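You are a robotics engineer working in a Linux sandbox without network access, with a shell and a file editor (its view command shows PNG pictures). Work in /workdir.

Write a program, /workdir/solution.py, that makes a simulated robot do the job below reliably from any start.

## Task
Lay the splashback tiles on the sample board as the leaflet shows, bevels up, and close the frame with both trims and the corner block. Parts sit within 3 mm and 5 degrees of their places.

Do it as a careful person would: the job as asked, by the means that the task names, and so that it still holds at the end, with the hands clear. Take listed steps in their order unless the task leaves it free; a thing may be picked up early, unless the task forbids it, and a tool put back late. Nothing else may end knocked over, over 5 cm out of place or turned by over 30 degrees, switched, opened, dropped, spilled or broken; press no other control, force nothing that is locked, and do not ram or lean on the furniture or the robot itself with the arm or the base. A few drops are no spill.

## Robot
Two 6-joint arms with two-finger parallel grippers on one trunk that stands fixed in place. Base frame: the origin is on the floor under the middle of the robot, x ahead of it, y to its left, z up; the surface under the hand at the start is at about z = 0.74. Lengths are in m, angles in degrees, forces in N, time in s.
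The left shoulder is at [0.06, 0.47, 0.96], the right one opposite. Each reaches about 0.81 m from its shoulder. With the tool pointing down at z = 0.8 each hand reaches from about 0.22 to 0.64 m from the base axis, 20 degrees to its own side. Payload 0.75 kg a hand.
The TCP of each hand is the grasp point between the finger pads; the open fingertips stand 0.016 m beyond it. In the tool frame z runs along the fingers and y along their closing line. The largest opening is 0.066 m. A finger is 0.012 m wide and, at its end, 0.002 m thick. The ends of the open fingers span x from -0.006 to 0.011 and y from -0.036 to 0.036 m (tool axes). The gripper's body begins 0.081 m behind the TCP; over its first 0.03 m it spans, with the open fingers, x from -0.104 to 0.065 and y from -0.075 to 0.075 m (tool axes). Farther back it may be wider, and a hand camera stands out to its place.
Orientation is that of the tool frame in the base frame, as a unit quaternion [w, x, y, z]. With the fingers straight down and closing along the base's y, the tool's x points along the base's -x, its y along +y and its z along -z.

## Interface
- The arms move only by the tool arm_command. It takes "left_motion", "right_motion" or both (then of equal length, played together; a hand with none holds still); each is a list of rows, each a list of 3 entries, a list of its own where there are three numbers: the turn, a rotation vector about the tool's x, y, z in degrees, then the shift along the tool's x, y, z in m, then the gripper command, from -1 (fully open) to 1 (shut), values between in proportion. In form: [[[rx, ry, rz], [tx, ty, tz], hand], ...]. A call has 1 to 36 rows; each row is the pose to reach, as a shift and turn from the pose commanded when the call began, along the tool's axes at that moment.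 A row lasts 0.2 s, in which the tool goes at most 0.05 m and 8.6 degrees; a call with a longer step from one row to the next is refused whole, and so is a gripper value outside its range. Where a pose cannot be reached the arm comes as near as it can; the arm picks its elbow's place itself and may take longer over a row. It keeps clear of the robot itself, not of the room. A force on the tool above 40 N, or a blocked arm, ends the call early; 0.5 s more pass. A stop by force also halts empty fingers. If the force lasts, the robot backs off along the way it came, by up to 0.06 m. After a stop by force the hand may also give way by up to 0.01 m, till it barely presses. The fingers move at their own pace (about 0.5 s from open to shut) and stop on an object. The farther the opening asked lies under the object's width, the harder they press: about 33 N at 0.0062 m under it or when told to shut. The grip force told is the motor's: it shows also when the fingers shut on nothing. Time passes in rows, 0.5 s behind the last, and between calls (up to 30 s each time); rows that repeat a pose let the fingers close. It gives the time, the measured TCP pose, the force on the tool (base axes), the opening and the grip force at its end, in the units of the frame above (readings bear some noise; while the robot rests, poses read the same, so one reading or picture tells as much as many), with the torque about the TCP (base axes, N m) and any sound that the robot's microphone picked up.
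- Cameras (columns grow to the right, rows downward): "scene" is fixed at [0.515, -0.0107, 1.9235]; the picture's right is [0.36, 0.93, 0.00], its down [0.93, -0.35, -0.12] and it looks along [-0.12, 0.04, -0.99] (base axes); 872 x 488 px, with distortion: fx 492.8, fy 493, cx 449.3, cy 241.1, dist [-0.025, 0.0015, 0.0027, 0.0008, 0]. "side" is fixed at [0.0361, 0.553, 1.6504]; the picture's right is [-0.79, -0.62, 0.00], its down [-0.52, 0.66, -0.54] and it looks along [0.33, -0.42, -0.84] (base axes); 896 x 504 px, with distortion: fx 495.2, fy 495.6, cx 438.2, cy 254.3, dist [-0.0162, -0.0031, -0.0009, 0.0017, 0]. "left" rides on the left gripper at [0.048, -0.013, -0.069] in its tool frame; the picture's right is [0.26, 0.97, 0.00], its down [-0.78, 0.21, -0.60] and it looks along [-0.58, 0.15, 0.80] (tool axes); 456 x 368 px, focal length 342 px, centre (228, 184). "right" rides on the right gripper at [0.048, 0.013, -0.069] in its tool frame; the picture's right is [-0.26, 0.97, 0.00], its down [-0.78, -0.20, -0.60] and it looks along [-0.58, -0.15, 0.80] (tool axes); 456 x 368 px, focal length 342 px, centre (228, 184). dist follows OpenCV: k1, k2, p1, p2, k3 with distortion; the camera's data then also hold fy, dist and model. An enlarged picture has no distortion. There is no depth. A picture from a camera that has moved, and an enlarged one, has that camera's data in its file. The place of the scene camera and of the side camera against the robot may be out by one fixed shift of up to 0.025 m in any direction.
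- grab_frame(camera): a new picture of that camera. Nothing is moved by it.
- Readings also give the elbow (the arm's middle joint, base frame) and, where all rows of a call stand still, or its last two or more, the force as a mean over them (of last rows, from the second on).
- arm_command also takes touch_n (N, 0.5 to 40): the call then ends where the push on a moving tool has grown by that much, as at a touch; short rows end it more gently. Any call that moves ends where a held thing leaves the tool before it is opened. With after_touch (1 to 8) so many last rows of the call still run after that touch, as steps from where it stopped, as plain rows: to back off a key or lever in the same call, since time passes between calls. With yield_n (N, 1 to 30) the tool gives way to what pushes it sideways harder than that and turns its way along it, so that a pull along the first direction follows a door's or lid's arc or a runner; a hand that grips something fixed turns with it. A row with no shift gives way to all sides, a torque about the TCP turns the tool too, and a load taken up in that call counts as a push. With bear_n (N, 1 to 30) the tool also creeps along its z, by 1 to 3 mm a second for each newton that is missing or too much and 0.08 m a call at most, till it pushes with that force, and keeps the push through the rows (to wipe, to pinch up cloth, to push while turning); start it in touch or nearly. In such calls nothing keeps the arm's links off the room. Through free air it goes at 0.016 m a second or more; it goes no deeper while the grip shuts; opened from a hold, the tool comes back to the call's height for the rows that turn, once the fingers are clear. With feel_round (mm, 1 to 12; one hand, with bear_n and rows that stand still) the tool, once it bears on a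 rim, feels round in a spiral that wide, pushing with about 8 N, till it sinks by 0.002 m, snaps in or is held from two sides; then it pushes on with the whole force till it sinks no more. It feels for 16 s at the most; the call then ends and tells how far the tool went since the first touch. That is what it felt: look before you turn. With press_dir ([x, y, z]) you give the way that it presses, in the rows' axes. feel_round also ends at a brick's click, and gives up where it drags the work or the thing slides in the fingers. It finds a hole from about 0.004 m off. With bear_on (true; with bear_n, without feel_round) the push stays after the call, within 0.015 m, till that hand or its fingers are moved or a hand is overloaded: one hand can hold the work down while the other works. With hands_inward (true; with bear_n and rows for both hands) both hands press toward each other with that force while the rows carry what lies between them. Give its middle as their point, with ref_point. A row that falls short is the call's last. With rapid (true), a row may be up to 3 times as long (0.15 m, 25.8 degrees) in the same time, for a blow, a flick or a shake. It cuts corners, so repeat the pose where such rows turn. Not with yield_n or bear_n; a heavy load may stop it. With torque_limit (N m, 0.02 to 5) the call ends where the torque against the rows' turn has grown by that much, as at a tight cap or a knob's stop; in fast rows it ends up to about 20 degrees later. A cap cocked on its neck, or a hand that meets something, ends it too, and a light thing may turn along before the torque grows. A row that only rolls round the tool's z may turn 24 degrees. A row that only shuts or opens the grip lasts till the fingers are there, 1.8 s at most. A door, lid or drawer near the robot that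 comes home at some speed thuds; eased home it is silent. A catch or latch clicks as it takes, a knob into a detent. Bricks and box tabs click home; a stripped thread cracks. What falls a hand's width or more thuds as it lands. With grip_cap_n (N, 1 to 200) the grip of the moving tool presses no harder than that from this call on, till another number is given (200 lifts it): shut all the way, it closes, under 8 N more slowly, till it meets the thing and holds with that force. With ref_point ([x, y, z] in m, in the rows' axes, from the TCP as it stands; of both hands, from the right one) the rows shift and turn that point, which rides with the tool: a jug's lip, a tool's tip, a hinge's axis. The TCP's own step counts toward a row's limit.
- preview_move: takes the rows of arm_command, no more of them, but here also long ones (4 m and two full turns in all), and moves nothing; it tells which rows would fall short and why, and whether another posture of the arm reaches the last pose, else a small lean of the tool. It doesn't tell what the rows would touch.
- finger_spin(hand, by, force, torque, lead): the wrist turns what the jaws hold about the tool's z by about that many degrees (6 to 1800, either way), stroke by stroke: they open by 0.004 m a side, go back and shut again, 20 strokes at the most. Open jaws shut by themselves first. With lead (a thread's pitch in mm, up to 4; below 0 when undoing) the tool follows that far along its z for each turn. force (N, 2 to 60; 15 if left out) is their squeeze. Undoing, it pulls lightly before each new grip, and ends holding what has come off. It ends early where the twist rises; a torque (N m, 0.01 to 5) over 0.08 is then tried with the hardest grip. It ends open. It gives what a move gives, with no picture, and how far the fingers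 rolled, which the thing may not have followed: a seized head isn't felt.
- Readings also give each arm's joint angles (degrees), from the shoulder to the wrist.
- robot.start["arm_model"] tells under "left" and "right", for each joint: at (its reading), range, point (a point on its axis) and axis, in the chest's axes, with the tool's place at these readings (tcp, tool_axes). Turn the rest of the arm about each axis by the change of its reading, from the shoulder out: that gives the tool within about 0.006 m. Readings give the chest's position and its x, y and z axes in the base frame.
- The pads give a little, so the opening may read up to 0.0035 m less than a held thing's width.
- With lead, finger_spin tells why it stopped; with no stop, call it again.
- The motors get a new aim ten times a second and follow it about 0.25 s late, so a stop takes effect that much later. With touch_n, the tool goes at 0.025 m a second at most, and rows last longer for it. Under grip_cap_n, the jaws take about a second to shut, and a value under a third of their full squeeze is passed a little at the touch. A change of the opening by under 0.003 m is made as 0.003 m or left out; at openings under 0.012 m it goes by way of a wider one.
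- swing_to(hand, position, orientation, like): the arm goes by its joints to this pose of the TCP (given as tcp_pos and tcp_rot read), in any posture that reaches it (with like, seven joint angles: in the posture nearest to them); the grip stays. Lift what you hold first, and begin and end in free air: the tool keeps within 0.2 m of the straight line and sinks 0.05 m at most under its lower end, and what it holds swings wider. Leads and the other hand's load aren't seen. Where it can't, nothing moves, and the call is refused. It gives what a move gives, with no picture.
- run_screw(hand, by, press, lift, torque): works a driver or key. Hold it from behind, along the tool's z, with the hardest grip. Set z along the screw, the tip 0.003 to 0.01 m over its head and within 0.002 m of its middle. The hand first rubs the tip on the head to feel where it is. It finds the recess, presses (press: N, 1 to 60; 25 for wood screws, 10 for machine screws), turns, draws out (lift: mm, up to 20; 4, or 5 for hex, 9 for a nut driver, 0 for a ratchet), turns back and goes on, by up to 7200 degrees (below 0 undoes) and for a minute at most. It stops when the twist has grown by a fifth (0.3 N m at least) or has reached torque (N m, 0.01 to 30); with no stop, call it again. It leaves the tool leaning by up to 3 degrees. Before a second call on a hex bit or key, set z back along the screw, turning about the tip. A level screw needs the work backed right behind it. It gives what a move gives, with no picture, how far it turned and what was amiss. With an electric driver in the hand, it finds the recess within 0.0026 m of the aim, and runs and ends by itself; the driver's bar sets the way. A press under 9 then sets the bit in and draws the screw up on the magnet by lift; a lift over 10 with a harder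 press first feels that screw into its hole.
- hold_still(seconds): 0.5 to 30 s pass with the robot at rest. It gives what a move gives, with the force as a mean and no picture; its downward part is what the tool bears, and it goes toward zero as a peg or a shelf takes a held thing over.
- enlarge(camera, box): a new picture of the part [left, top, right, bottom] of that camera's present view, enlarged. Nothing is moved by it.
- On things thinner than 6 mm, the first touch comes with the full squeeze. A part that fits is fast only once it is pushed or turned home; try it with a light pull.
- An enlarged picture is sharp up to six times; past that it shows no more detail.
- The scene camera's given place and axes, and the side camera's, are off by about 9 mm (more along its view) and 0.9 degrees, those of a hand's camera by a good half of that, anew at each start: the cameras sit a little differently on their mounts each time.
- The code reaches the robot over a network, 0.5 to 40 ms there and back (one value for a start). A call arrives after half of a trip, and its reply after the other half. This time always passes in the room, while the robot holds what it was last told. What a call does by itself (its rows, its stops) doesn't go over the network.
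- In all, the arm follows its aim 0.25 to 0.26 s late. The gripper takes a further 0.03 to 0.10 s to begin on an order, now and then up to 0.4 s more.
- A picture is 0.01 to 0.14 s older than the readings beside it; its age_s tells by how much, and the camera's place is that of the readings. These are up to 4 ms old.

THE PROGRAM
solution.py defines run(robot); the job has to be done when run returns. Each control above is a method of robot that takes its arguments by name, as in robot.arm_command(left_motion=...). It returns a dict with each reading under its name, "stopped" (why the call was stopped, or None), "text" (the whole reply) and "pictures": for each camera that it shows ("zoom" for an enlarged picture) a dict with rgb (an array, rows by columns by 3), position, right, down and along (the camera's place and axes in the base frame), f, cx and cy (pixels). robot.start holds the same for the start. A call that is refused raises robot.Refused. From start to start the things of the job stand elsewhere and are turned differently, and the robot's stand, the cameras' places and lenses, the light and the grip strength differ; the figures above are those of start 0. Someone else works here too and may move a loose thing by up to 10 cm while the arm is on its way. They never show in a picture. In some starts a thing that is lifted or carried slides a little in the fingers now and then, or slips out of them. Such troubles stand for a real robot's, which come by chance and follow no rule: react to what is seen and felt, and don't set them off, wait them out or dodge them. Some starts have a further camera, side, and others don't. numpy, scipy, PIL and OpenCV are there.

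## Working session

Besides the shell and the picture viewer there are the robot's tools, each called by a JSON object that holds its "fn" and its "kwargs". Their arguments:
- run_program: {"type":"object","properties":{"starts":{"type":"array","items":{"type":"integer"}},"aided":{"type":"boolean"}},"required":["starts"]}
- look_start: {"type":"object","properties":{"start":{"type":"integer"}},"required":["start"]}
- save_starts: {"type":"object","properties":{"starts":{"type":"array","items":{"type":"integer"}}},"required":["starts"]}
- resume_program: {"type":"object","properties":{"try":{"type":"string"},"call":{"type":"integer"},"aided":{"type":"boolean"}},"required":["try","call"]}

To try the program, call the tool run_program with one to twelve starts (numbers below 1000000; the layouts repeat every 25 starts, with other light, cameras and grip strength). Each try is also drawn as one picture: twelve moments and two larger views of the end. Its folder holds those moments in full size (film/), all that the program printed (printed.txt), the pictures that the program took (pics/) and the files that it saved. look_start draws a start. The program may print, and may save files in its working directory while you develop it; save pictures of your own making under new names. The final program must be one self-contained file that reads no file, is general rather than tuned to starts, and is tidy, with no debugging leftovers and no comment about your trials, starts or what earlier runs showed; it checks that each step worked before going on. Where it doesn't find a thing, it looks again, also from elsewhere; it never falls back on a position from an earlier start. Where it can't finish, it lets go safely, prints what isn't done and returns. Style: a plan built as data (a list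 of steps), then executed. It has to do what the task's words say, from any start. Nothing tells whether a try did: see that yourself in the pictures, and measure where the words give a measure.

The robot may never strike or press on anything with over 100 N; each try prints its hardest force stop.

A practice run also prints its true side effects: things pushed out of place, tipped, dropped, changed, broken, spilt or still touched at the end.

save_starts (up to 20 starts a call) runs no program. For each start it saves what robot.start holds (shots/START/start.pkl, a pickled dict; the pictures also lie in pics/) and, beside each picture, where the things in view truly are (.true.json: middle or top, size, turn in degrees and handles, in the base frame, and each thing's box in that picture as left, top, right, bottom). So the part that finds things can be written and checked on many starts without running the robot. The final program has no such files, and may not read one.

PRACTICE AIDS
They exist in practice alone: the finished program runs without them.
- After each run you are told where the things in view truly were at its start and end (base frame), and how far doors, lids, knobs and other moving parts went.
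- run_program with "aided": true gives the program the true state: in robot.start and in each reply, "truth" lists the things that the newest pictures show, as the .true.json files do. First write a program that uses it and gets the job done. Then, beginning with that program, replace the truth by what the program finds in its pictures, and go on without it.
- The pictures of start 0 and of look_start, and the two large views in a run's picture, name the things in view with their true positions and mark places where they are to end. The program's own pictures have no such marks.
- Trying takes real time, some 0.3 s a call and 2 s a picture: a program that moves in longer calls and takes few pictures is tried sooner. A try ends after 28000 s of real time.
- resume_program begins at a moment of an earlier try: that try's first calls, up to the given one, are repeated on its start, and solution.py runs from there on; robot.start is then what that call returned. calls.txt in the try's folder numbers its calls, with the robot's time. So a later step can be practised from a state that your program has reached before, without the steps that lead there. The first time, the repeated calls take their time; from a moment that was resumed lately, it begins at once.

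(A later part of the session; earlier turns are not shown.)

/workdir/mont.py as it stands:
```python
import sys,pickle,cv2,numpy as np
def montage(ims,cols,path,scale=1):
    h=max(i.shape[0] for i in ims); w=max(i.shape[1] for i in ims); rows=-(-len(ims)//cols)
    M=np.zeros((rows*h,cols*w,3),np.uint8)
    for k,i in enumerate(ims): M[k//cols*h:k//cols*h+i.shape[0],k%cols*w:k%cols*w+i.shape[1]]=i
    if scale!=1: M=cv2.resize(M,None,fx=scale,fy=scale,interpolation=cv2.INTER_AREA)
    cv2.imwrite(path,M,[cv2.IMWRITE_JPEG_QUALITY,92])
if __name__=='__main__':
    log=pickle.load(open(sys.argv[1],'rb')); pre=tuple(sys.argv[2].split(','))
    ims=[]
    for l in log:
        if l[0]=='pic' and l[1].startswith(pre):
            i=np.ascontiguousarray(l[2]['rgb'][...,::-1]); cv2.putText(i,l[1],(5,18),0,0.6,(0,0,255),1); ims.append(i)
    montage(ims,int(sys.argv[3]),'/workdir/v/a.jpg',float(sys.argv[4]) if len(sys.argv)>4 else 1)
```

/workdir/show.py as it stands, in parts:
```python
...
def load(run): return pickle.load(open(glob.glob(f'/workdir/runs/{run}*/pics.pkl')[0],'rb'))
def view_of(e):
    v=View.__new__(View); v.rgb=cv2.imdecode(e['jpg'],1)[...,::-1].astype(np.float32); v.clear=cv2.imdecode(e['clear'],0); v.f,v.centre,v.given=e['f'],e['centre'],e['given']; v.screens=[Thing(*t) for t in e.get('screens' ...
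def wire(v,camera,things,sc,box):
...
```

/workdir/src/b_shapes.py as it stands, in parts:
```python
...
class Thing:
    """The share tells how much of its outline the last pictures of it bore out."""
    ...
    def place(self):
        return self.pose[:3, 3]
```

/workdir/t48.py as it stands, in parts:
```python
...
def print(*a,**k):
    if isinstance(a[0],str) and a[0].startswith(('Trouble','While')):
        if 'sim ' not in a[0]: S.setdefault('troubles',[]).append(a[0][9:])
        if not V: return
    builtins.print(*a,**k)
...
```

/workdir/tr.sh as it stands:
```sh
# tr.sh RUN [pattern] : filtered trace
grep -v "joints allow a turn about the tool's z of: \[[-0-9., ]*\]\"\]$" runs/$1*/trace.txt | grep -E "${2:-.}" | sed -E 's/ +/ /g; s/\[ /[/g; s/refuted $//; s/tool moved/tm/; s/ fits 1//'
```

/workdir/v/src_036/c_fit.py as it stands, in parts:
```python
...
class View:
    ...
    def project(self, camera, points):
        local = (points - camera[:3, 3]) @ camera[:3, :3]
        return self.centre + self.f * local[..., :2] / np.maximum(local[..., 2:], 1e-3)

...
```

```bash
cd /workdir && cat show.py | head -60; bash tr.sh 037_start188 | awk '$2>=735 && $2<=772' | cut -c1-220
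```

```text
# python3 show.py rundir i j k ...  -> v/a.jpg  (overlay of logged looks; suffix b = before fit, r = raw)
from devlib import *
import sys
def load(run): return pickle.load(open(glob.glob(f'/workdir/runs/{run}*/pics.pkl')[0],'rb'))
def view_of(e):
    v=View.__new__(View); v.rgb=cv2.imdecode(e['jpg'],1)[...,::-1].astype(np.float32); v.clear=cv2.imdecode(e['clear'],0); v.f,v.centre,v.given=e['f'],e['centre'],e['given']; v.screens=[Thing(*t) for t in e.get('screens',[])]; return v
def wire(v,camera,things,sc,box):
    x0,y0,x1,y1=box
    im=cv2.resize(np.ascontiguousarray(v.rgb[y0:y1,x0:x1,::-1]).astype(np.uint8),None,fx=sc,fy=sc,interpolation=cv2.INTER_CUBIC)
    for k,t in enumerate(things):
        for s in t.shape.solids:
            for j in (1,2):
                P=s.points[:,j]
                if np.isnan(P).any(): continue
                for p in v.project(camera,apply(t.pose,P)):
                    cv2.circle(im,tuple(np.int32(np.round(((p-(x0,y0)+0.5)*sc-0.5)*16)).tolist()),18,[(0,255,255),(0,255,0),(0,0,255),(255,255,0),(255,0,255)][k%5],-1,cv2.LINE_AA,4)
    return im
if __name__=='__main__':
    L=load(sys.argv[1]); ims=[]
    for a in sys.argv[2:]:
        e=L[int(a.rstrip('br'))]; v=view_of(e); b=a.endswith('b')
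        sc=(1.5 if len(sys.argv)<7 else 1) if v.rgb.shape[1]<500 else 0.8
        if a.endswith('r'): im=cv2.resize(v.rgb[...,::-1].astype(np.uint8),None,fx=sc,fy=sc,interpolation=cv2.INTER_CUBIC)
        else: im=overlay(v,e['camera0' if b else 'camera'],[Thing(*t) for t in e['before' if b else 'after']],2,sc)
        cv2.putText(im,a+' '+e['tag'],(4,16),0,0.55,(0,255,255),1); ims.append(im)
    h=max(i.shape[0] for i in ims); w=max(i.shape[1] for i in ims); c=min(len(ims),max(1,1400//w))
    ims=[np.pad(i,((0,h-i.shape[0]),(0,w-i.shape[1]),(0,0))) for i in ims]; ims+=[ims[0]*0]*(-len(ims)%c)
    cv2.imwrite('v/a.jpg',np.vstack([np.hstack(ims[k:k+c]) for k in range(0,len(ims),c)]),[1,88])
1161.5 735 settle x1 [2.5] -> [0.]
1161.5 735 settle x0 [0.] -> [0.]
1162.7 736 glide: miss [0.5 0.3 -1.1] rot [-0.2 -0.5 0.2] F [7.4 6.9 -3.2]
1168.1 739 survey: pics to #195; 17 parts, missing []; laid: 0:0.3,0.7/-0.1 1:0.5,1.1/0.2 2:0.4,1.7/-0.0 3:0.7,0.9/-0.0 4:0.5,0.8/0.1 5:1.0,1.3/-0.1 6:1.0,2.0/-0.0 7:0.6,0.8/0.1 8:0.8,1.0/0.4 9:1.4,1.5/-0.2 10:0.1,0.9/0.
1168.1 748 survey: pics to #204; 17 parts, missing []; laid: 0:0.4,0.6/-0.1 1:0.5,1.1/0.1 2:0.5,1.6/-0.0 3:0.7,0.9/-0.1 4:0.6,0.8/0.1 5:1.1,1.3/-0.1 6:1.1,1.9/0.0 7:0.5,0.8/0.2 8:0.7,1.1/0.3 9:1.5,1.4/-0.1 10:0.0,1.0/0.1
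1168.1 748 DO ('pin', ['the corner block on the corner pin'])
1168.1 748 CARRY right corner block [243.3 -301.1 740. ] cost 0.3 tilt 12 off 0 spots 4
1174.1 750 look#205 True share 0.96 of 28 tm [0.1 0.1 -0.1] [-0. -0. -0.1] corner block [12. 15.] [12. 16.] vs guess [0. 0.1 -0. 0. 0. 1.8] b(-312.2 -544.9 -0.0 | 0.0 -0.0 45.2) 
1174.1 750 TAKE 
1175.5 752 look#206 True share 0.96 of 28 tm [-0. -0. 0.] [-0. 0. 0.] corner block [12. 15.] [12. 16.] vs guess [0. 0. -0. -0. 0. -0.1] b(-312.2 -544.8 -0.0 | 0.0 -0.0 45.2) 
1175.5 752 settle x0 [-0.1 0.5] -> [-0.1 0.5]
1176.9 753 glide: miss [0.7 1.1 -1. ] rot [0.3 -0.2 0.1] F [1.7 1.2 3.2]
1176.9 753 descend: miss [0.7 1.1 -1. ] rot [0.3 -0.2 0.1] F [1.7 1.2 3.2]
1178.0 754 set_fingers: asked 6.5 width 15.0 force 31.1
1178.0 754 take: width 15.0 miss [0.5 0.9 -1.2] rot [0.2 -0.2 0.1] F [0.6 -0.4 2.8]
1178.0 754 PUT 
1183.0 755 follow: slot[-0. -2.3 27.7] max 27.7 b(-207.0 -308.1 39.3 | -0.0 0.3 0.2) F [-7.3 -7.9 -0.1]
1183.0 756 look#207 True share 0.95 of 166 tm [0.3 0.3 -0.1] [-0. 0. -0.] corner block [3. 14.] [4. 14.] vs guess [-1.4 0.3 3. 0.1 0. -0.1] b(-208.4 -307.8 42.2 | 0.1 0.3 0.1) slot[-1.4 -2. 30.6] max 30.7 
1187.2 757 follow: slot[-0.1 1.3 28.9] max 28.9 b(-207.1 -304.5 40.5 | 0.2 -0.0 -89.6) F [6.4 6.5 -4.1]
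1187.2 758 look#208 True share 0.93 of 145 tm [-0.3 -0.3 0.1] [0. 0. 0.] corner block [3. 14.] [4. 14.] vs guess [0.3 0.3 2.7 0.1 0.1 -0.1] b(-206.7 -304.2 43.2 | 0.0 0.1 -89.6) slot[0.3 1.6 31.6] max 31.6 
1188.5 759 follow: slot[1.3 1.5 19.9] max 20.1 b(-205.7 -304.3 31.5 | 0.6 0.5 -90.0) F [0.7 0.4 2. ]
1188.5 759 glide: miss [-0.3 -0.5 0.5] rot [-0.1 -0.1 0. ] F [0.7 0.4 2. ]
1188.5 760 look#209 True share 0.90 of 135 tm [0.1 -0.1 0.1] [0. 0. 0.] corner block [3. 13.] [4. 14.] vs guess [0.8 0. 0.5 0.2 -0. -0.1] b(-205.6 -304.3 32.1 | 0.7 0.6 -89.9) slot[1.4 1.5 20.5] max 20.6 
1190.0 762 settle x2 [-0.4 -0.8] -> [0.5 -0.3]
1191.6 763 follow: slot[0.9 1. 10.4] max 10.5 b(-206.1 -304.8 22.0 | 0.6 0.3 -89.5) F [1. 1.4 3.4]
1193.1 764 follow: slot[0.6 0.8 9.6] max 9.7 b(-206.4 -305.0 21.2 | 0.3 0.4 -89.9) F [2.5 3.3 4.7]
1194.2 765 follow: slot[1.6 1.8 6.2] max 6.3 b(-205.4 -304.0 17.8 | 0.6 0.5 -90.2) F [-4.9 -6.7 5.2]
1194.2 765 glide: miss [1.6 1.9 2.6] rot [0.5 -0.6 -0.2] F [-4.9 -6.7 5.2]
1194.2 765 ROCK slot[1.6 1.8 6.2] max 6.3 b(-205.4 -304.0 17.8 | 0.6 0.5 -90.2) F [-4.9 -6.7 5.2]
1197.9 766 rock: slot[1.7 2. 6. ] max 6.1 b(-205.3 -303.8 17.6 | 0.2 0.4 -90.3) F [-5.3 -5.5 4.8]
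1198.9 767 follow: slot[1.7 2. 6. ] max 6.1 b(-205.3 -303.8 17.6 | 0.2 0.4 -90.2) F [-0.3 0.9 11.9]
1198.9 767 glide: miss [1.7 2. 4. ] rot [0.4 -0.2 -0.2] F [-0.3 0.9 11.9]
1198.9 767 ROCK slot[1.7 2. 6. ] max 6.1 b(-205.3 -303.8 17.6 | 0.2 0.4 -90.2) F [-0.3 0.9 11.9]
1202.6 768 rock: slot[1.7 2. 6. ] max 6.1 b(-205.3 -303.8 17.6 | 0.5 0.4 -89.5) F [-0.5 0.1 11. ]
1203.5 769 follow: slot[1.7 2. 6. ] max 6.1 b(-205.3 -303.8 17.6 | 0.4 0.4 -89.7) F [-0.5 -2. 11.5]
1203.5 769 glide: miss [1.7 2. 5.5] rot [0.4 -0.4 0.3] F [-0.5 -2. 11.5]
1203.5 769 ROCK slot[1.7 2. 6. ] max 6.1 b(-205.3 -303.8 17.6 | 0.4 0.4 -89.7) F [-0.5 -2. 11.5]
1207.3 770 rock: slot[1.8 2. 5.9] max 6.1 b(-205.2 -303.8 17.5 | 0.3 0.6 -90.4) F [-4. -5. 12.5]
1208.4 771 follow: slot[1.8 2.1 6. ] max 6.1 b(-205.2 -303.7 17.6 | 0.4 0.5 -90.4) F [-2.7 -4.9 12.8]
1208.4 771 glide: miss [1.7 2.2 6.4] rot [0.5 -0.4 -0.4] F [-2.7 -4.9 12.8]
1208.4 771 ROCK slot[1.8 2.1 6. ] max 6.1 b(-205.2 -303.7 17.6 | 0.4 0.5 -90.4) F [-2.7 -4.9 12.8]
1212.1 772 rock: slot[1.7 2.1 5.9] max 6.1 b(-205.3 -303.7 17.5 | 0.5 0.5 -89.4) F [-4. -6.4 13.3]
```

```bash
cd /workdir && python3 show.py 037_start188 213 213r 240 240r && python3 -c "
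from PIL import Image
print(Image.open('v/a.jpg').size)"
```

```text
(1368, 1104)
```

View /workdir/v/a.jpg

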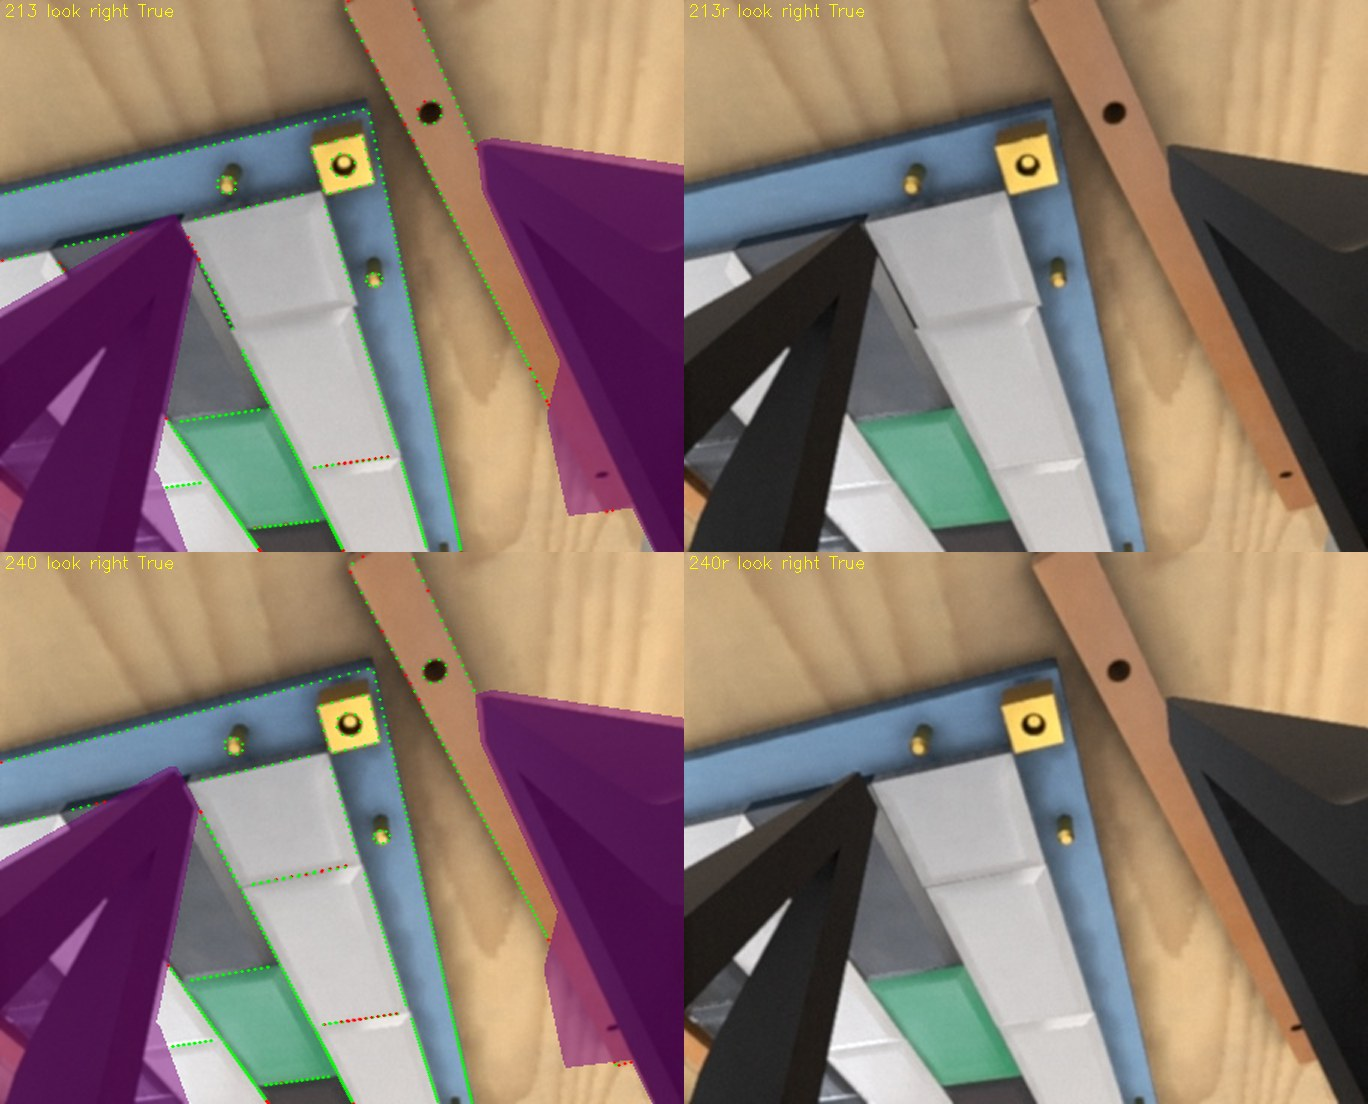

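```bash
cd /workdir && for r in runs/03[4567]_start*; do echo -n "$(basename $r): "; awk '/DO \(.pin/{p=1} p && /bear_on: height/{printf "%s ", $5}' $r/trace.txt; echo; done | cut -c1-120; grep -h "mount\|calib" runs/037_start188/trace.txt | head
```

```text
034_start125: -0.3 -0.4 -0.4 -0.7 -0.9 
034_start126: 0.2 0.1 -0.2 -0.2 -0.3 
034_start127: -0.3 -0.3 -0.4 -0.2 -0.4 
034_start130: -0.1 0.2 -0.2 -0.2 -0.3 
034_start132: -0.1 -0.1 -0.4 -0.0 -0.6 
034_start133: 0.3 0.7 0.3 0.1 -0.1 
034_start134: -0.3 -0.4 -0.0 -0.5 -0.9 
034_start135: 0.0 0.6 0.1 1.0 -1.1 
034_start141: 0.3 0.5 0.0 -0.0 -0.2 
035_start134: -0.4 -0.2 0.3 -0.2 -0.9 
035_start135: 0.9 0.7 0.6 1.2 -1.2 
035_start153: 0.5 0.2 -1.0 0.0 -0.6 
035_start156: 0.2 0.1 -0.2 0.1 -1.1 
035_start162: 0.3 -6.6 0.4 0.0 0.6 -0.1 
035_start169: 0.1 0.1 -0.3 0.0 -0.7 
035_start171: 0.1 0.1 0.2 -0.0 -1.3 
035_start173: -0.4 -0.3 -0.4 -0.3 -0.8 
036_start179: 0.2 0.0 -0.6 0.2 -0.3 
036_start186: 0.5 0.7 -0.4 0.2 -0.1 
036_start188: 
036_start189: -0.4 0.0 0.0 -0.8 -0.7 
036_start190: 0.5 0.6 0.3 0.1 0.0 
036_start192: 0.4 0.4 -0.1 -0.3 0.1 
036_start193: 0.3 0.3 0.1 0.1 0.0 
036_start195: 0.4 0.1 0.1 0.1 -0.4 
036_start197: 0.1 -16.6 -0.1 -0.3 -0.4 -0.1 
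036_start199: 0.9 0.8 0.5 0.5 0.2 
037_start175: -0.2 0.0 -0.6 -0.4 -0.7 
037_start176: 0.0 0.2 0.0 -0.1 -0.4 
037_start177: -0.2 0.3 0.2 -0.1 -0.7 
037_start178: 0.1 0.3 0.8 0.3 -0.2 
037_start180: -0.1 0.1 -0.2 -0.3 -0.3 
037_start181: 0.2 -0.2 -0.1 -0.5 -1.1 
037_start188: 3.0 2.6 2.9 3.2 1.3 2.2 
037_start199: 0.8 1.3 0.4 0.9 0.3 
  45.4   26   calibrate: errors [ 1.7  0.4  0.1 -3.4 -0.8  3.2] [-9.1 -5.1  1.9]
  77.0   42   calibrate: errors [ 1.  -0.2 -0.3 -1.1  0.1  2. ] [-18.1  -6.2  -0.5]
1706.3 1083   calibrate: errors [ 1.6  0.1  0.2 -3.4 -0.5  3.2] [-8.8 -3.9 -1.3]
1736.2 1099   calibrate: errors [ 0.8 -0.4 -0.4 -1.1  0.4  1.7] [-16.9  -4.7  -2.9]
```

```bash
cd /workdir && cat > t73.py <<'EOF'
# close-ups of the load in hand looks: python3 t73.py RUN i j ..
from show import *
L=load(sys.argv[1]); ims=[]
for a in sys.argv[2:]:
    e=L[int(a)]; v=view_of(e); t=Thing(*e['after'][-1])
    p=v.project(e['camera'],t.place[None])[0].astype(int)
    x0,y0=np.clip(p-55,0,(456-110,368-110)); box=(x0,y0,x0+110,y0+110)
    im=wire(v,e['camera'],[t],4,box); cv2.putText(im,a,(4,16),0,0.55,(0,255,255),1); ims.append(im)
c=3; ims+=[ims[0]*0]*(-len(ims)%c)
cv2.imwrite('v/a.jpg',np.vstack([np.hstack(ims[k:k+c]) for k in range(0,len(ims),c)]),[1,88])
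EOF
python3 t73.py 037_start188 207 208 209 210 218 219
```

```text
(no output)
```

View /workdir/v/a.jpg

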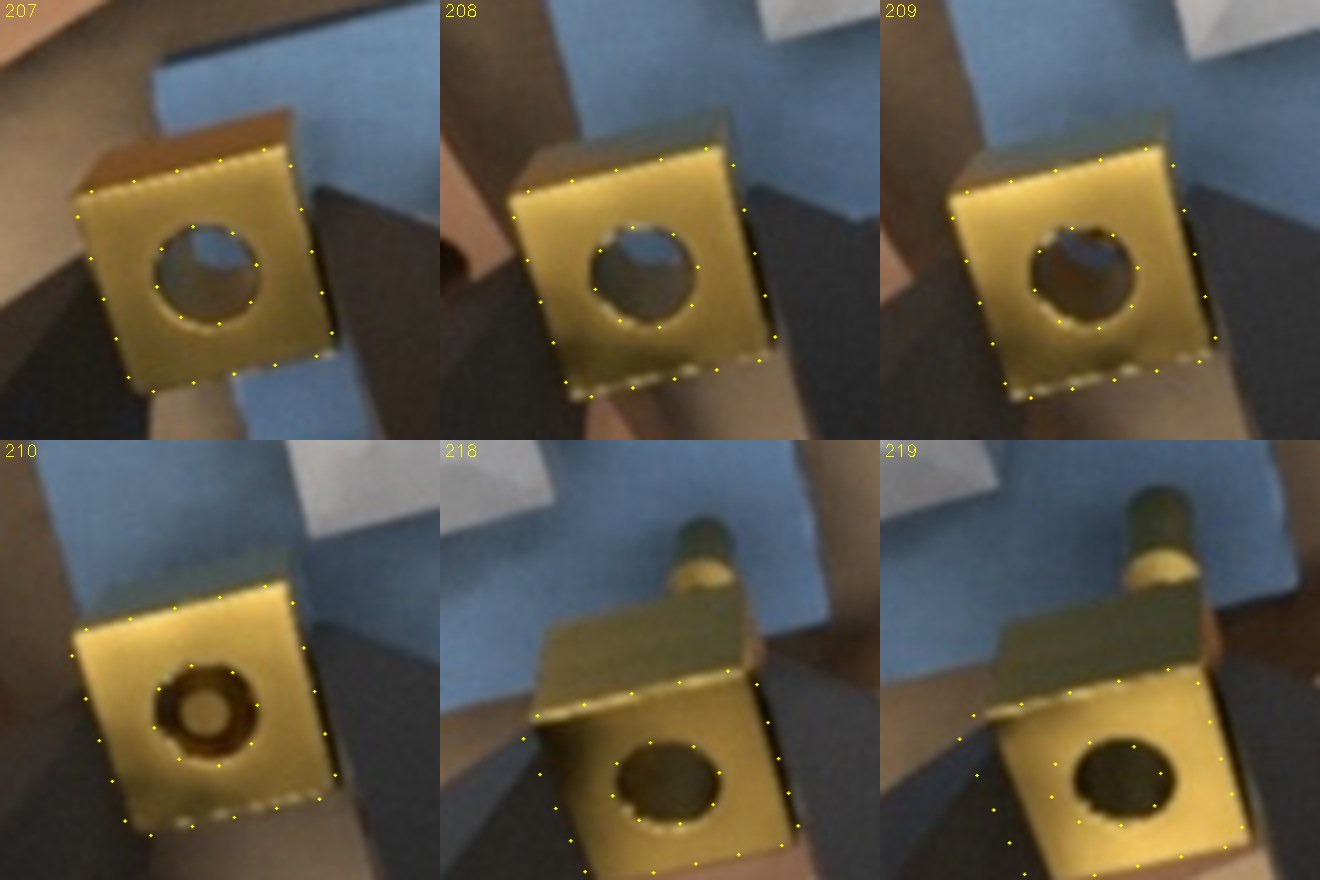

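```bash
cd /workdir && cat src/e_fingers.py; cat src/g_arm.py
```

```text
# ---------------------------------------------------------------- the fingers in their camera

TIP = np.array([3.3, 0, 15.7]) * MM
# Outline of a finger as its camera sees it, as (x, y beyond its pad, z) in the tool frame.
FINGER_OUTLINE = np.array([(16.3, 19.7, -25), (8.2, 1.7, 15.7), (8.2, 0, 15.7),
                           (-1.7, 0, 15.7), (-16.3, 4.1, -25)]) * MM
FINGER_BLADE = np.vstack([FINGER_OUTLINE, np.array([(15, 3, -25), (-16, 19, -25), (-24, 7, -48), (20, 30, -48)]) * MM])
FINGER_ROOT = np.array([(14, 1.4, -35), (-10, -2.7, -35), (-24, -2, -40), (14, 20, -35), (-24, 20, -40)]) * MM


def finger(points, sign, width):
    return (points + (0, width / 2, 0)) * (1, sign, 1)


def outline_stations(width):
    """Points along both fingers' outlines, their directions, and the side that faces outward."""
    points, along, signs = [], [], []
    for sign in (-1, 1):
        corners = finger(FINGER_OUTLINE, sign, width)
        for k, count in ((0, 14), (2, 10), (3, 14)):
            shares = np.linspace(0.12, 0.88, count)[:, None]
            points.append(corners[k] + shares * (corners[k + 1] - corners[k]))
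            along.append(np.tile(unit(corners[k + 1] - corners[k]), (count, 1)))
            signs.append(np.full(count, sign))
    return np.concatenate(points), np.concatenate(along), np.concatenate(signs)


def outline_profile(view, mount, width, steps):
    """Brightness across the fingers' outlines, from inside to outside."""
    points, along, signs = outline_stations(width)
    pixels = view.project(mount, points)
    tangent = unit(view.project(mount, points + along * MM) - pixels)
    normal = np.c_[-tangent[:, 1], tangent[:, 0]] * signs[:, None]
    track = pixels[:, None] + normal[:, None] * steps[None, :, None]
    brightness = sum(view.sample(track + t * tangent[:, None]) for t in (-1, 0, 1)).mean(-1) / 3
    return points, pixels, normal, brightness, view.shows(track).all(1)


def fit_mount(shots, nominal):
    """The camera's pose in the tool frame, from (view, opening) pairs, and the share that fits."""
    def contrast(mount):
        profiles = [outline_profile(view, mount, width, np.array([-5.0, 5.0])) for view, width in shots]
        return sum(np.clip(np.log((b[shown, 1] + 10) / (b[shown, 0] + 10)), -1, 1).sum()
                   for _, _, _, b, shown in profiles)

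    offsets = itertools.product(np.arange(-12, 13, 2) * MM, np.arange(-12, 13, 2) * MM, (-8 * MM, 0, 8 * MM))
    mount = max((shifted(nominal, nominal[:3, :3] @ offset) for offset in offsets), key=contrast)
    information = np.diag(spread(5, 5, 0.5, 0.5) ** -2.0)
    for reach in (12, 8, 4, 3, 3):
        steps = np.arange(-reach - 1, reach + 1.1, 0.25)
        matrix, pull, fits = information.copy(), -information @ difference(mount, nominal), []
        for view, width in shots:
            points, pixels, normal, brightness, shown = outline_profile(view, mount, width, steps)
            rise = cv2.GaussianBlur(brightness[:, 8:] - brightness[:, :-8], (7, 1), 1.5)
            dark = brightness[:, :1] + 15
            found = steps[4:-4][np.argmax(rise / (brightness[:, :-8] + 60), 1)]
            clear = shown & (rise.max(1) > 0.4 * dark[:, 0])
            jacobian = np.array([((view.project(nudged(mount, step), points) - pixels) * normal).sum(1) / 1e-5
                                 for step in np.eye(6) * 1e-5]).T
            weight = clear / (1 + (found / (reach / 2)) ** 2) ** 2
            matrix += jacobian.T @ (jacobian * weight[:, None])
            pull += jacobian.T @ (weight * found)
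            fits.append(clear & (np.abs(found) < 1.2))
        mount = nudged(mount, np.linalg.solve(matrix, pull))
    return mount, np.mean(fits)


def hide_fingers(view, mount, width):
    margins = np.array(list(itertools.product((-1, 1), repeat=3))) * 0.7 * MM
    for sign, points in itertools.product((-1, 1), (FINGER_BLADE, FINGER_ROOT)):
        view.hide(mount, (finger(points, sign, width)[:, None] + margins).reshape(-1, 3))


# ---------------------------------------------------------------- one arm

OPEN = 66 * MM
JOINT_ZERO = np.array([0, 78.77, 11.23, 0, 0, 0]) * DEG
JOINT_LOW = np.array([-125, -105, 23, -120, 15, -170]) * DEG
JOINT_HIGH = np.array([125, -9.4, 155, 120, 122, 170]) * DEG
JOINT_LEVER = np.array([0.6, 0.55, 0.35, 0.2, 0.2, 0.1])
JOINT_STIFFNESS = np.array([70, 270, 260, 38, 38, 20])
JOINT_SIGN = {"left": np.array([-1, 1, 1, -1, 1, -1]), "right": np.ones(6)}
# What may part the true tool from the read one: joint zeros, the base, the fingers, and a local rest.
LOCAL_SPREAD = spread(0.7, 0.5, 0.15, 0.15)
ERROR_SPREAD = np.r_[np.array([1.5, 0.8, 0.8, 2.2, 2.2, 2.2]) * DEG, np.array([25, 25, 4]) * MM,
                     0.3 * DEG, 0.3 * DEG, spread(1, 1.5, 0.3, 0.3), LOCAL_SPREAD]


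def between(start, end, share):
    return nudged(start, difference(end, start) * share)


class Arm:
    """Keeps track of an arm's command, friction and errors; poses are true ones, in the room."""

    def __init__(self, robot, side):
        self.robot, self.side = robot, side
        self.mount = camera_mount(side)
        self.errors, self.doubt = np.zeros(len(ERROR_SPREAD)), np.diag(ERROR_SPREAD ** 2)
        self.edges = np.zeros((2, 6))
        self.sense = np.zeros(6)
        self.opening = OPEN
        self.busy, self.calibrated = True, False
        self.load = self.grip = self.source = None
        self.troubles = []
        self.read(robot.start)
        self.aim = self.q - friction_band(self.q)[0]
        self.looked_at = self.q

    def read(self, reply):
        side = self.side
        q = np.radians(reply[f"{side}_joint angles"])[[0, 1, 3, 4, 5, 6]] * JOINT_SIGN[side] - JOINT_ZERO
        miss = reply[f"{side}_tcp_pos"] - forward(side, q)[:3, 3]
        self.q = q + np.linalg.pinv(rates(lambda v: forward(side, v), q)[:3]) @ miss
        self.width, self.stopped = reply[f"{side}_gripper_width"], reply.get("stopped")
        self.force = reply[f"{side}_contact_force"]

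    def tool_at(self, q, errors=None):
        e = self.errors if errors is None else errors
        base = frame(turn([e[9], e[10], 0]), SHOULDERS[self.side] + e[6:9])
        tool = shifted(forward(self.side, q + e[:6]), -SHOULDERS[self.side]) @ nudged(np.eye(4), e[11:17])
        return nudged(base @ tool, e[17:])

    def joints_at(self, pose):
        e = self.errors
        base = frame(turn([e[9], e[10], 0]), SHOULDERS[self.side] + e[6:9])
        tool = inverse(base) @ nudged(pose, -e[17:]) @ inverse(nudged(np.eye(4), e[11:17]))
        return joints_for(self.side, shifted(tool, SHOULDERS[self.side])) - e[:6]

    @property
    def tool(self):
        return self.tool_at(self.q)

    def bearing(self, point):
        x, y, _ = point - SHOULDERS[self.side]
        return np.arctan2(y, x)

    def expected_camera(self, view):
        """The pose of the hand's camera for this view, its covariance, and its rates over the errors."""
        q = self.q + np.linalg.pinv(rates(lambda v: forward(self.side, v), self.q), 0.02) @ difference(
            view.given @ inverse(camera_mount(self.side)), forward(self.side, self.q))
        kept = np.r_[np.ones(17), np.full(6, np.exp(-np.linalg.norm(q - self.looked_at) / (40 * DEG)))]
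        self.errors, self.looked_at = self.errors * kept, q
        self.doubt = self.doubt * np.outer(kept, kept) + np.diag((1 - kept ** 2) * ERROR_SPREAD ** 2)
        change = rates(lambda e: self.tool_at(q, e) @ self.mount, self.errors)
        covariance = change @ self.doubt @ change.T + np.diag(spread(0.15, 0.15, 0.04, 0.04) ** 2)
        return self.tool_at(q) @ self.mount, covariance, change

    def learn(self, expected, found):
        """Takes in where a fit, begun from expected_camera, has found the camera."""
        camera, covariance, change = expected
        gain = self.doubt @ change.T @ np.linalg.inv(covariance)
        self.errors = self.errors + gain @ difference(found.camera, camera)
        self.doubt = self.doubt - gain @ (covariance - found.covariance) @ gain.T

    def lag(self, q, sense):
        middle, half = friction_band(q)
        return middle - sense * half + np.where(sense > 0, self.edges[0], self.edges[1]) * np.abs(sense)

    def send(self, aims, opening=None):
        """Plays joint commands as rows, splitting any that is too long."""
        self.opening = self.opening if opening is None else opening
        grip = float(np.clip(1 - 2 * self.opening / OPEN, -1, 1))
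        steps = []
        for last, aim in zip([self.aim] + list(aims), aims):
            step = difference(forward(self.side, aim), forward(self.side, last))
            count = int(max(np.linalg.norm(step[:3]) / 0.045, np.linalg.norm(step[3:]) / (7.8 * DEG))) + 1
            steps += [last + (aim - last) * (k + 1) / count for k in range(count)]
        for first in range(0, len(steps), 36):
            origin = inverse(forward(self.side, self.aim))
            moves = [origin @ forward(self.side, aim) for aim in steps[first:first + 36]]
            rows = [[np.degrees(turn_vector(m[:3, :3])).tolist(), m[:3, 3].tolist(), grip] for m in moves]
            self.read(self.robot.arm_command(**{f"{self.side}_motion": rows}))
            self.aim = steps[first:first + 36][-1]
            if self.stopped:
                self.aim, self.sense = self.q - friction_band(self.q)[0], np.zeros(6)
                raise Trouble(f"the {self.side} arm was stopped: {self.stopped}")

    def set_fingers(self, opening):
        self.send([self.aim] * 2, opening)

    def follow(self, path, opening=None, free=True):
        """Runs along a path of joint angles, with each command set beyond its joint's friction."""
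        path, start = np.clip(path, JOINT_LOW - DEG, JOINT_HIGH + 0.6 * DEG), self.q
        idle = np.abs(path - start).max(0) * JOINT_LEVER < 0.25 * MM
        aims, anchor = [], start
        for q in path:
            moved = np.abs(q - anchor) > 0.02 * DEG
            self.sense = np.where(moved, np.sign(q - anchor), self.sense) * ~idle
            anchor = np.where(moved, q, anchor)
            aims.append(q - self.lag(q, self.sense))
        self.send(aims, opening)
        if free:
            moved = (self.q - start) * self.sense > 0.3 * DEG
            surprise = np.clip(self.q - path[-1], -0.6 * DEG, 0.6 * DEG) * moved * 0.3
            self.edges += surprise * np.array([self.sense > 0, self.sense < 0])

    def line(self, start, end, speed):
        """Joint angles along a straight line, easing into its end."""
        step = difference(end, start)
        length = max(np.linalg.norm(step[:3]), np.linalg.norm(step[3:]) * 0.15)
        shares = 1 - (1 - np.linspace(0, 1, int(length / (speed * 0.2)) + 3)[1:]) ** 1.5
        return [self.joints_at(between(start, end, share)) for share in shares]

    def loaded(self, q, force):
        """Where the soft joints have to be sent for the fingertips to exert this force at q."""
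        return q + force @ rates(lambda v: forward(self.side, v) @ frame(None, TIP), q)[:3] / JOINT_STIFFNESS

    def glide(self, pose, speed=0.06, **options):
        self.follow(self.line(self.tool, pose, speed), **options)

    def nudge(self, steps):
        """Adds these joint steps to the present commands, one row for each."""
        aims = [self.aim]
        for step in steps:
            sense = np.where(np.abs(step) * JOINT_LEVER > 0.1 * MM, np.sign(step), self.sense)
            aims.append(aims[-1] + step + (sense - self.sense) * friction_band(self.q)[1] * 0.6)
            self.sense = sense
        self.send(aims[1:])

    def settle(self, miss, tolerance, tries):
        """Shrinks miss(tool pose) without the shoulder and the elbow, whose jerks are too long for that."""
        for _ in range(tries):
            left = miss(self.tool)
            if np.abs(left).max() < tolerance:
                break
            ease = np.array([0.6 * (np.abs(left).max() > 1.6 * MM), 0, 0, 1, 1, 1])
            rate = np.array([miss(self.tool_at(self.q + step)) - left for step in np.diag(ease) * 1e-4]).T / 1e-4
            self.nudge([-ease * np.linalg.solve(rate.T @ rate + 0.04 ** 2 * np.eye(6), rate.T @ left)])

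    def rock(self, force, spin):
        """Exerts this force and turns the hand by this angle, one way and then the other."""
        swing = (self.loaded(self.q, force) - self.q) * (1, 0, 0, 1, 1, 1) + np.eye(6)[5] * spin
        self.nudge(np.outer(np.diff(np.sin(np.linspace(0, 2 * np.pi, 17))), swing))

    def dip(self, q, depth):
        """The joint step by which the shoulder alone lowers the tool by this depth."""
        return np.eye(6)[1] * depth / np.linalg.norm((forward(self.side, q)[:3, 3] - SHOULDERS[self.side])[:2])

    def descend(self, pose):
        """Goes down to the pose; tells by how much the tool stays above it."""
        self.glide(pose)
        for _ in range(2):
            if (self.tool - pose)[2, 3] > 1.2 * MM and self.force[2] < 11:
                self.nudge([self.dip(self.q, (self.tool - pose)[2, 3] - 0.5 * MM)])
        return (self.tool - pose)[2, 3]

    def swing(self, q):
        """Goes by the robot's own planning, after which the commanded pose is known exactly."""
        pose = forward(self.side, q)
        x, y, z, w = Rotation.from_matrix(pose[:3, :3]).as_quat()
        self.read(self.robot.swing_to(hand=self.side, position=pose[:3, 3].tolist(), orientation=[w, x, y, z]))
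        self.aim, self.sense = q, np.zeros(6)
```

```bash
cd /workdir && cat devlib.py | head -70; grep -n "calibrate\|mount" x_dev.py | head -20; bash tr.sh 037_start188 | awk '$2<=44' | cut -c1-200 | head -50
```

```text
import glob,pickle,json,os
for _f in sorted(glob.glob('/workdir/src/*.py')): exec(compile(open(_f).read(),_f,'exec'))
np.set_printoptions(precision=2,suppress=True,linewidth=170)
from mont import montage
def overlay(view,camera,things,reach=3,scale=1):
    im=np.ascontiguousarray(view.rgb[...,::-1]).astype(np.uint8)
    im[view.clear==0]=im[view.clear==0]//2+np.uint8([60,0,60])
    im=cv2.resize(im,None,fx=scale,fy=scale,interpolation=cv2.INTER_CUBIC)
    e=find_edges(view,camera,things,reach)
    if len(e.owner)==0: return im
    poses=np.array([t.pose for t in things]); P=np.einsum('nij,nj->ni',poses[e.owner,:3,:3],e.local)+poses[e.owner,:3,3]
    px=view.project(camera,P); miss=((px-e.pixel)*e.normal).sum(1)
    for p,m,w in zip(px,miss,e.weight):
        c=(0,255,0) if (w>0.15 and abs(m)<1.2) else (0,0,255)
        cv2.circle(im,tuple(np.int32(np.round(((p+0.5)*scale-0.5)*16)).tolist()),14,c,-1,cv2.LINE_AA,4)
    return im
def truth(s):
    th={}
    for f in glob.glob(f'/workdir/shots/{s%25}/pics/*.true.json'):
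        for t in json.load(open(f))['things']: th[(t['name'],tuple(t['centre']))]=t
    return list(th.values())
class Fake:
    class Refused(Exception): pass
    def __init__(s,n): s.start=pickle.load(open(f'/workdir/shots/{n%25}/start.pkl','rb'))
def restore(run,n):
    f=glob.glob(f'/workdir/runs/{run}*/state{n:04d}.pkl')[0]; J=Job(Fake(int(f.split('start')[1].split('/')[0])))
    R=J.room; R.camera,R.leaflet,R.front,th,arms=pickle.load(open(f,'rb')); th=[Thing(*t) for t in th]; R.board,R.parts=th[0],th[1:]; R.stale=False
    for a,s in zip(J.hands.arms,arms): a.mount,a.errors,a.doubt,a.edges,a.calibrated=s; a.busy=False
    return J
66:    _FITS.clear(); tool = arm.tool; ok = "raised"; _S["extra"] = (arm.mount, arm.width, arm.side)
85:_wrap(Hands, "calibrate", lambda s, a: a.side, lambda s, r, a: "errors %s %s" % (a.errors[:6] / DEG, a.errors[6:9] / MM))
107:    pickle.dump((s.camera, s.leaflet, s.front, [(t.kind, t.pose, t.toppled) for t in s.things], [(a.mount, a.errors, a.doubt, a.edges, a.calibrated) for a in _J.hands.arms]), open("state%04d.pkl" % _S["n"], "wb"))
 0.0 0 DO ('prepare', [])
 3.9 11 survey: pics to #8; 17 parts, missing []; laid: 
 3.9 11 CALIBRATE right
 20.6 13 set_fingers: asked 33.0 width 33.0 force 0.1
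 21.7 15 set_fingers: asked 66.0 width 66.0 force 0.1
 21.7 17 look#9 True share 0.95 of 805 tm [-10.7 -3. -0.8] [-1.2 -2.7 -0.3] 
 26.1 19 look#10 True share 0.95 of 498 tm [0.5 1.1 -0.3] [-0.6 0.2 -0.1] 
 31.1 21 look#11 True share 0.99 of 71 tm [6.7 -4.1 1.6] [0.6 0. 0.1] 
 39.9 24 look#12 True share 0.95 of 494 tm [-1.6 -0.8 0.3] [-0.2 -0.1 0.1] 
 45.4 26 look#13 True share 0.92 of 538 tm [0.3 0.9 0.7] [0.1 0.1 -0.1] 
 45.4 26 calibrate: errors [1.7 0.4 0.1 -3.4 -0.8 3.2] [-9.1 -5.1 1.9]
 45.4 26 CALIBRATE left
 55.9 30 set_fingers: asked 33.0 width 33.0 force 0.0
 57.1 32 set_fingers: asked 66.0 width 66.0 force 0.0
 57.1 34 look#14 True share 0.86 of 803 tm [-15.7 -5.1 1.8] [-1. 0.8 -0.5] 
 61.4 36 look#15 True share 0.97 of 552 tm [1.2 0.5 -1.5] [0.1 -0. 0.1] 
 65.5 38 look#16 True share 0.98 of 176 tm [-3.8 -1.4 -1.9] [0.5 -0.2 -0.1] 
 72.7 40 look#17 True share 0.87 of 764 tm [-2.1 1.4 0.1] [0.2 -0.3 0.1] 
 77.0 42 look#18 True share 0.90 of 643 tm [-0.2 0. 0.5] [-0.2 0.1 -0. ] 
 77.0 42 calibrate: errors [1. -0.2 -0.3 -1.1 0.1 2. ] [-18.1 -6.2 -0.5]
 77.0 42 DO ('lay', ['the black tile in row 1, place 1'])
 77.0 42 CARRY left black tile [527.1 391.9 740. ] cost 0.8 tilt 0 off 0 spots 77
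 85.8 44 look#19 True share 0.96 of 215 tm [0.3 -0.2 0.4] [-0.2 0. -0. ] black tile [55. 13.] [55. 13.] vs guess [-0.1 -0.1 -0. -0. -0. -0. ] b(-20.6 144.6 0.0 | -0.0 -0.0 67.4) 
 85.8 44 TAKE 
```

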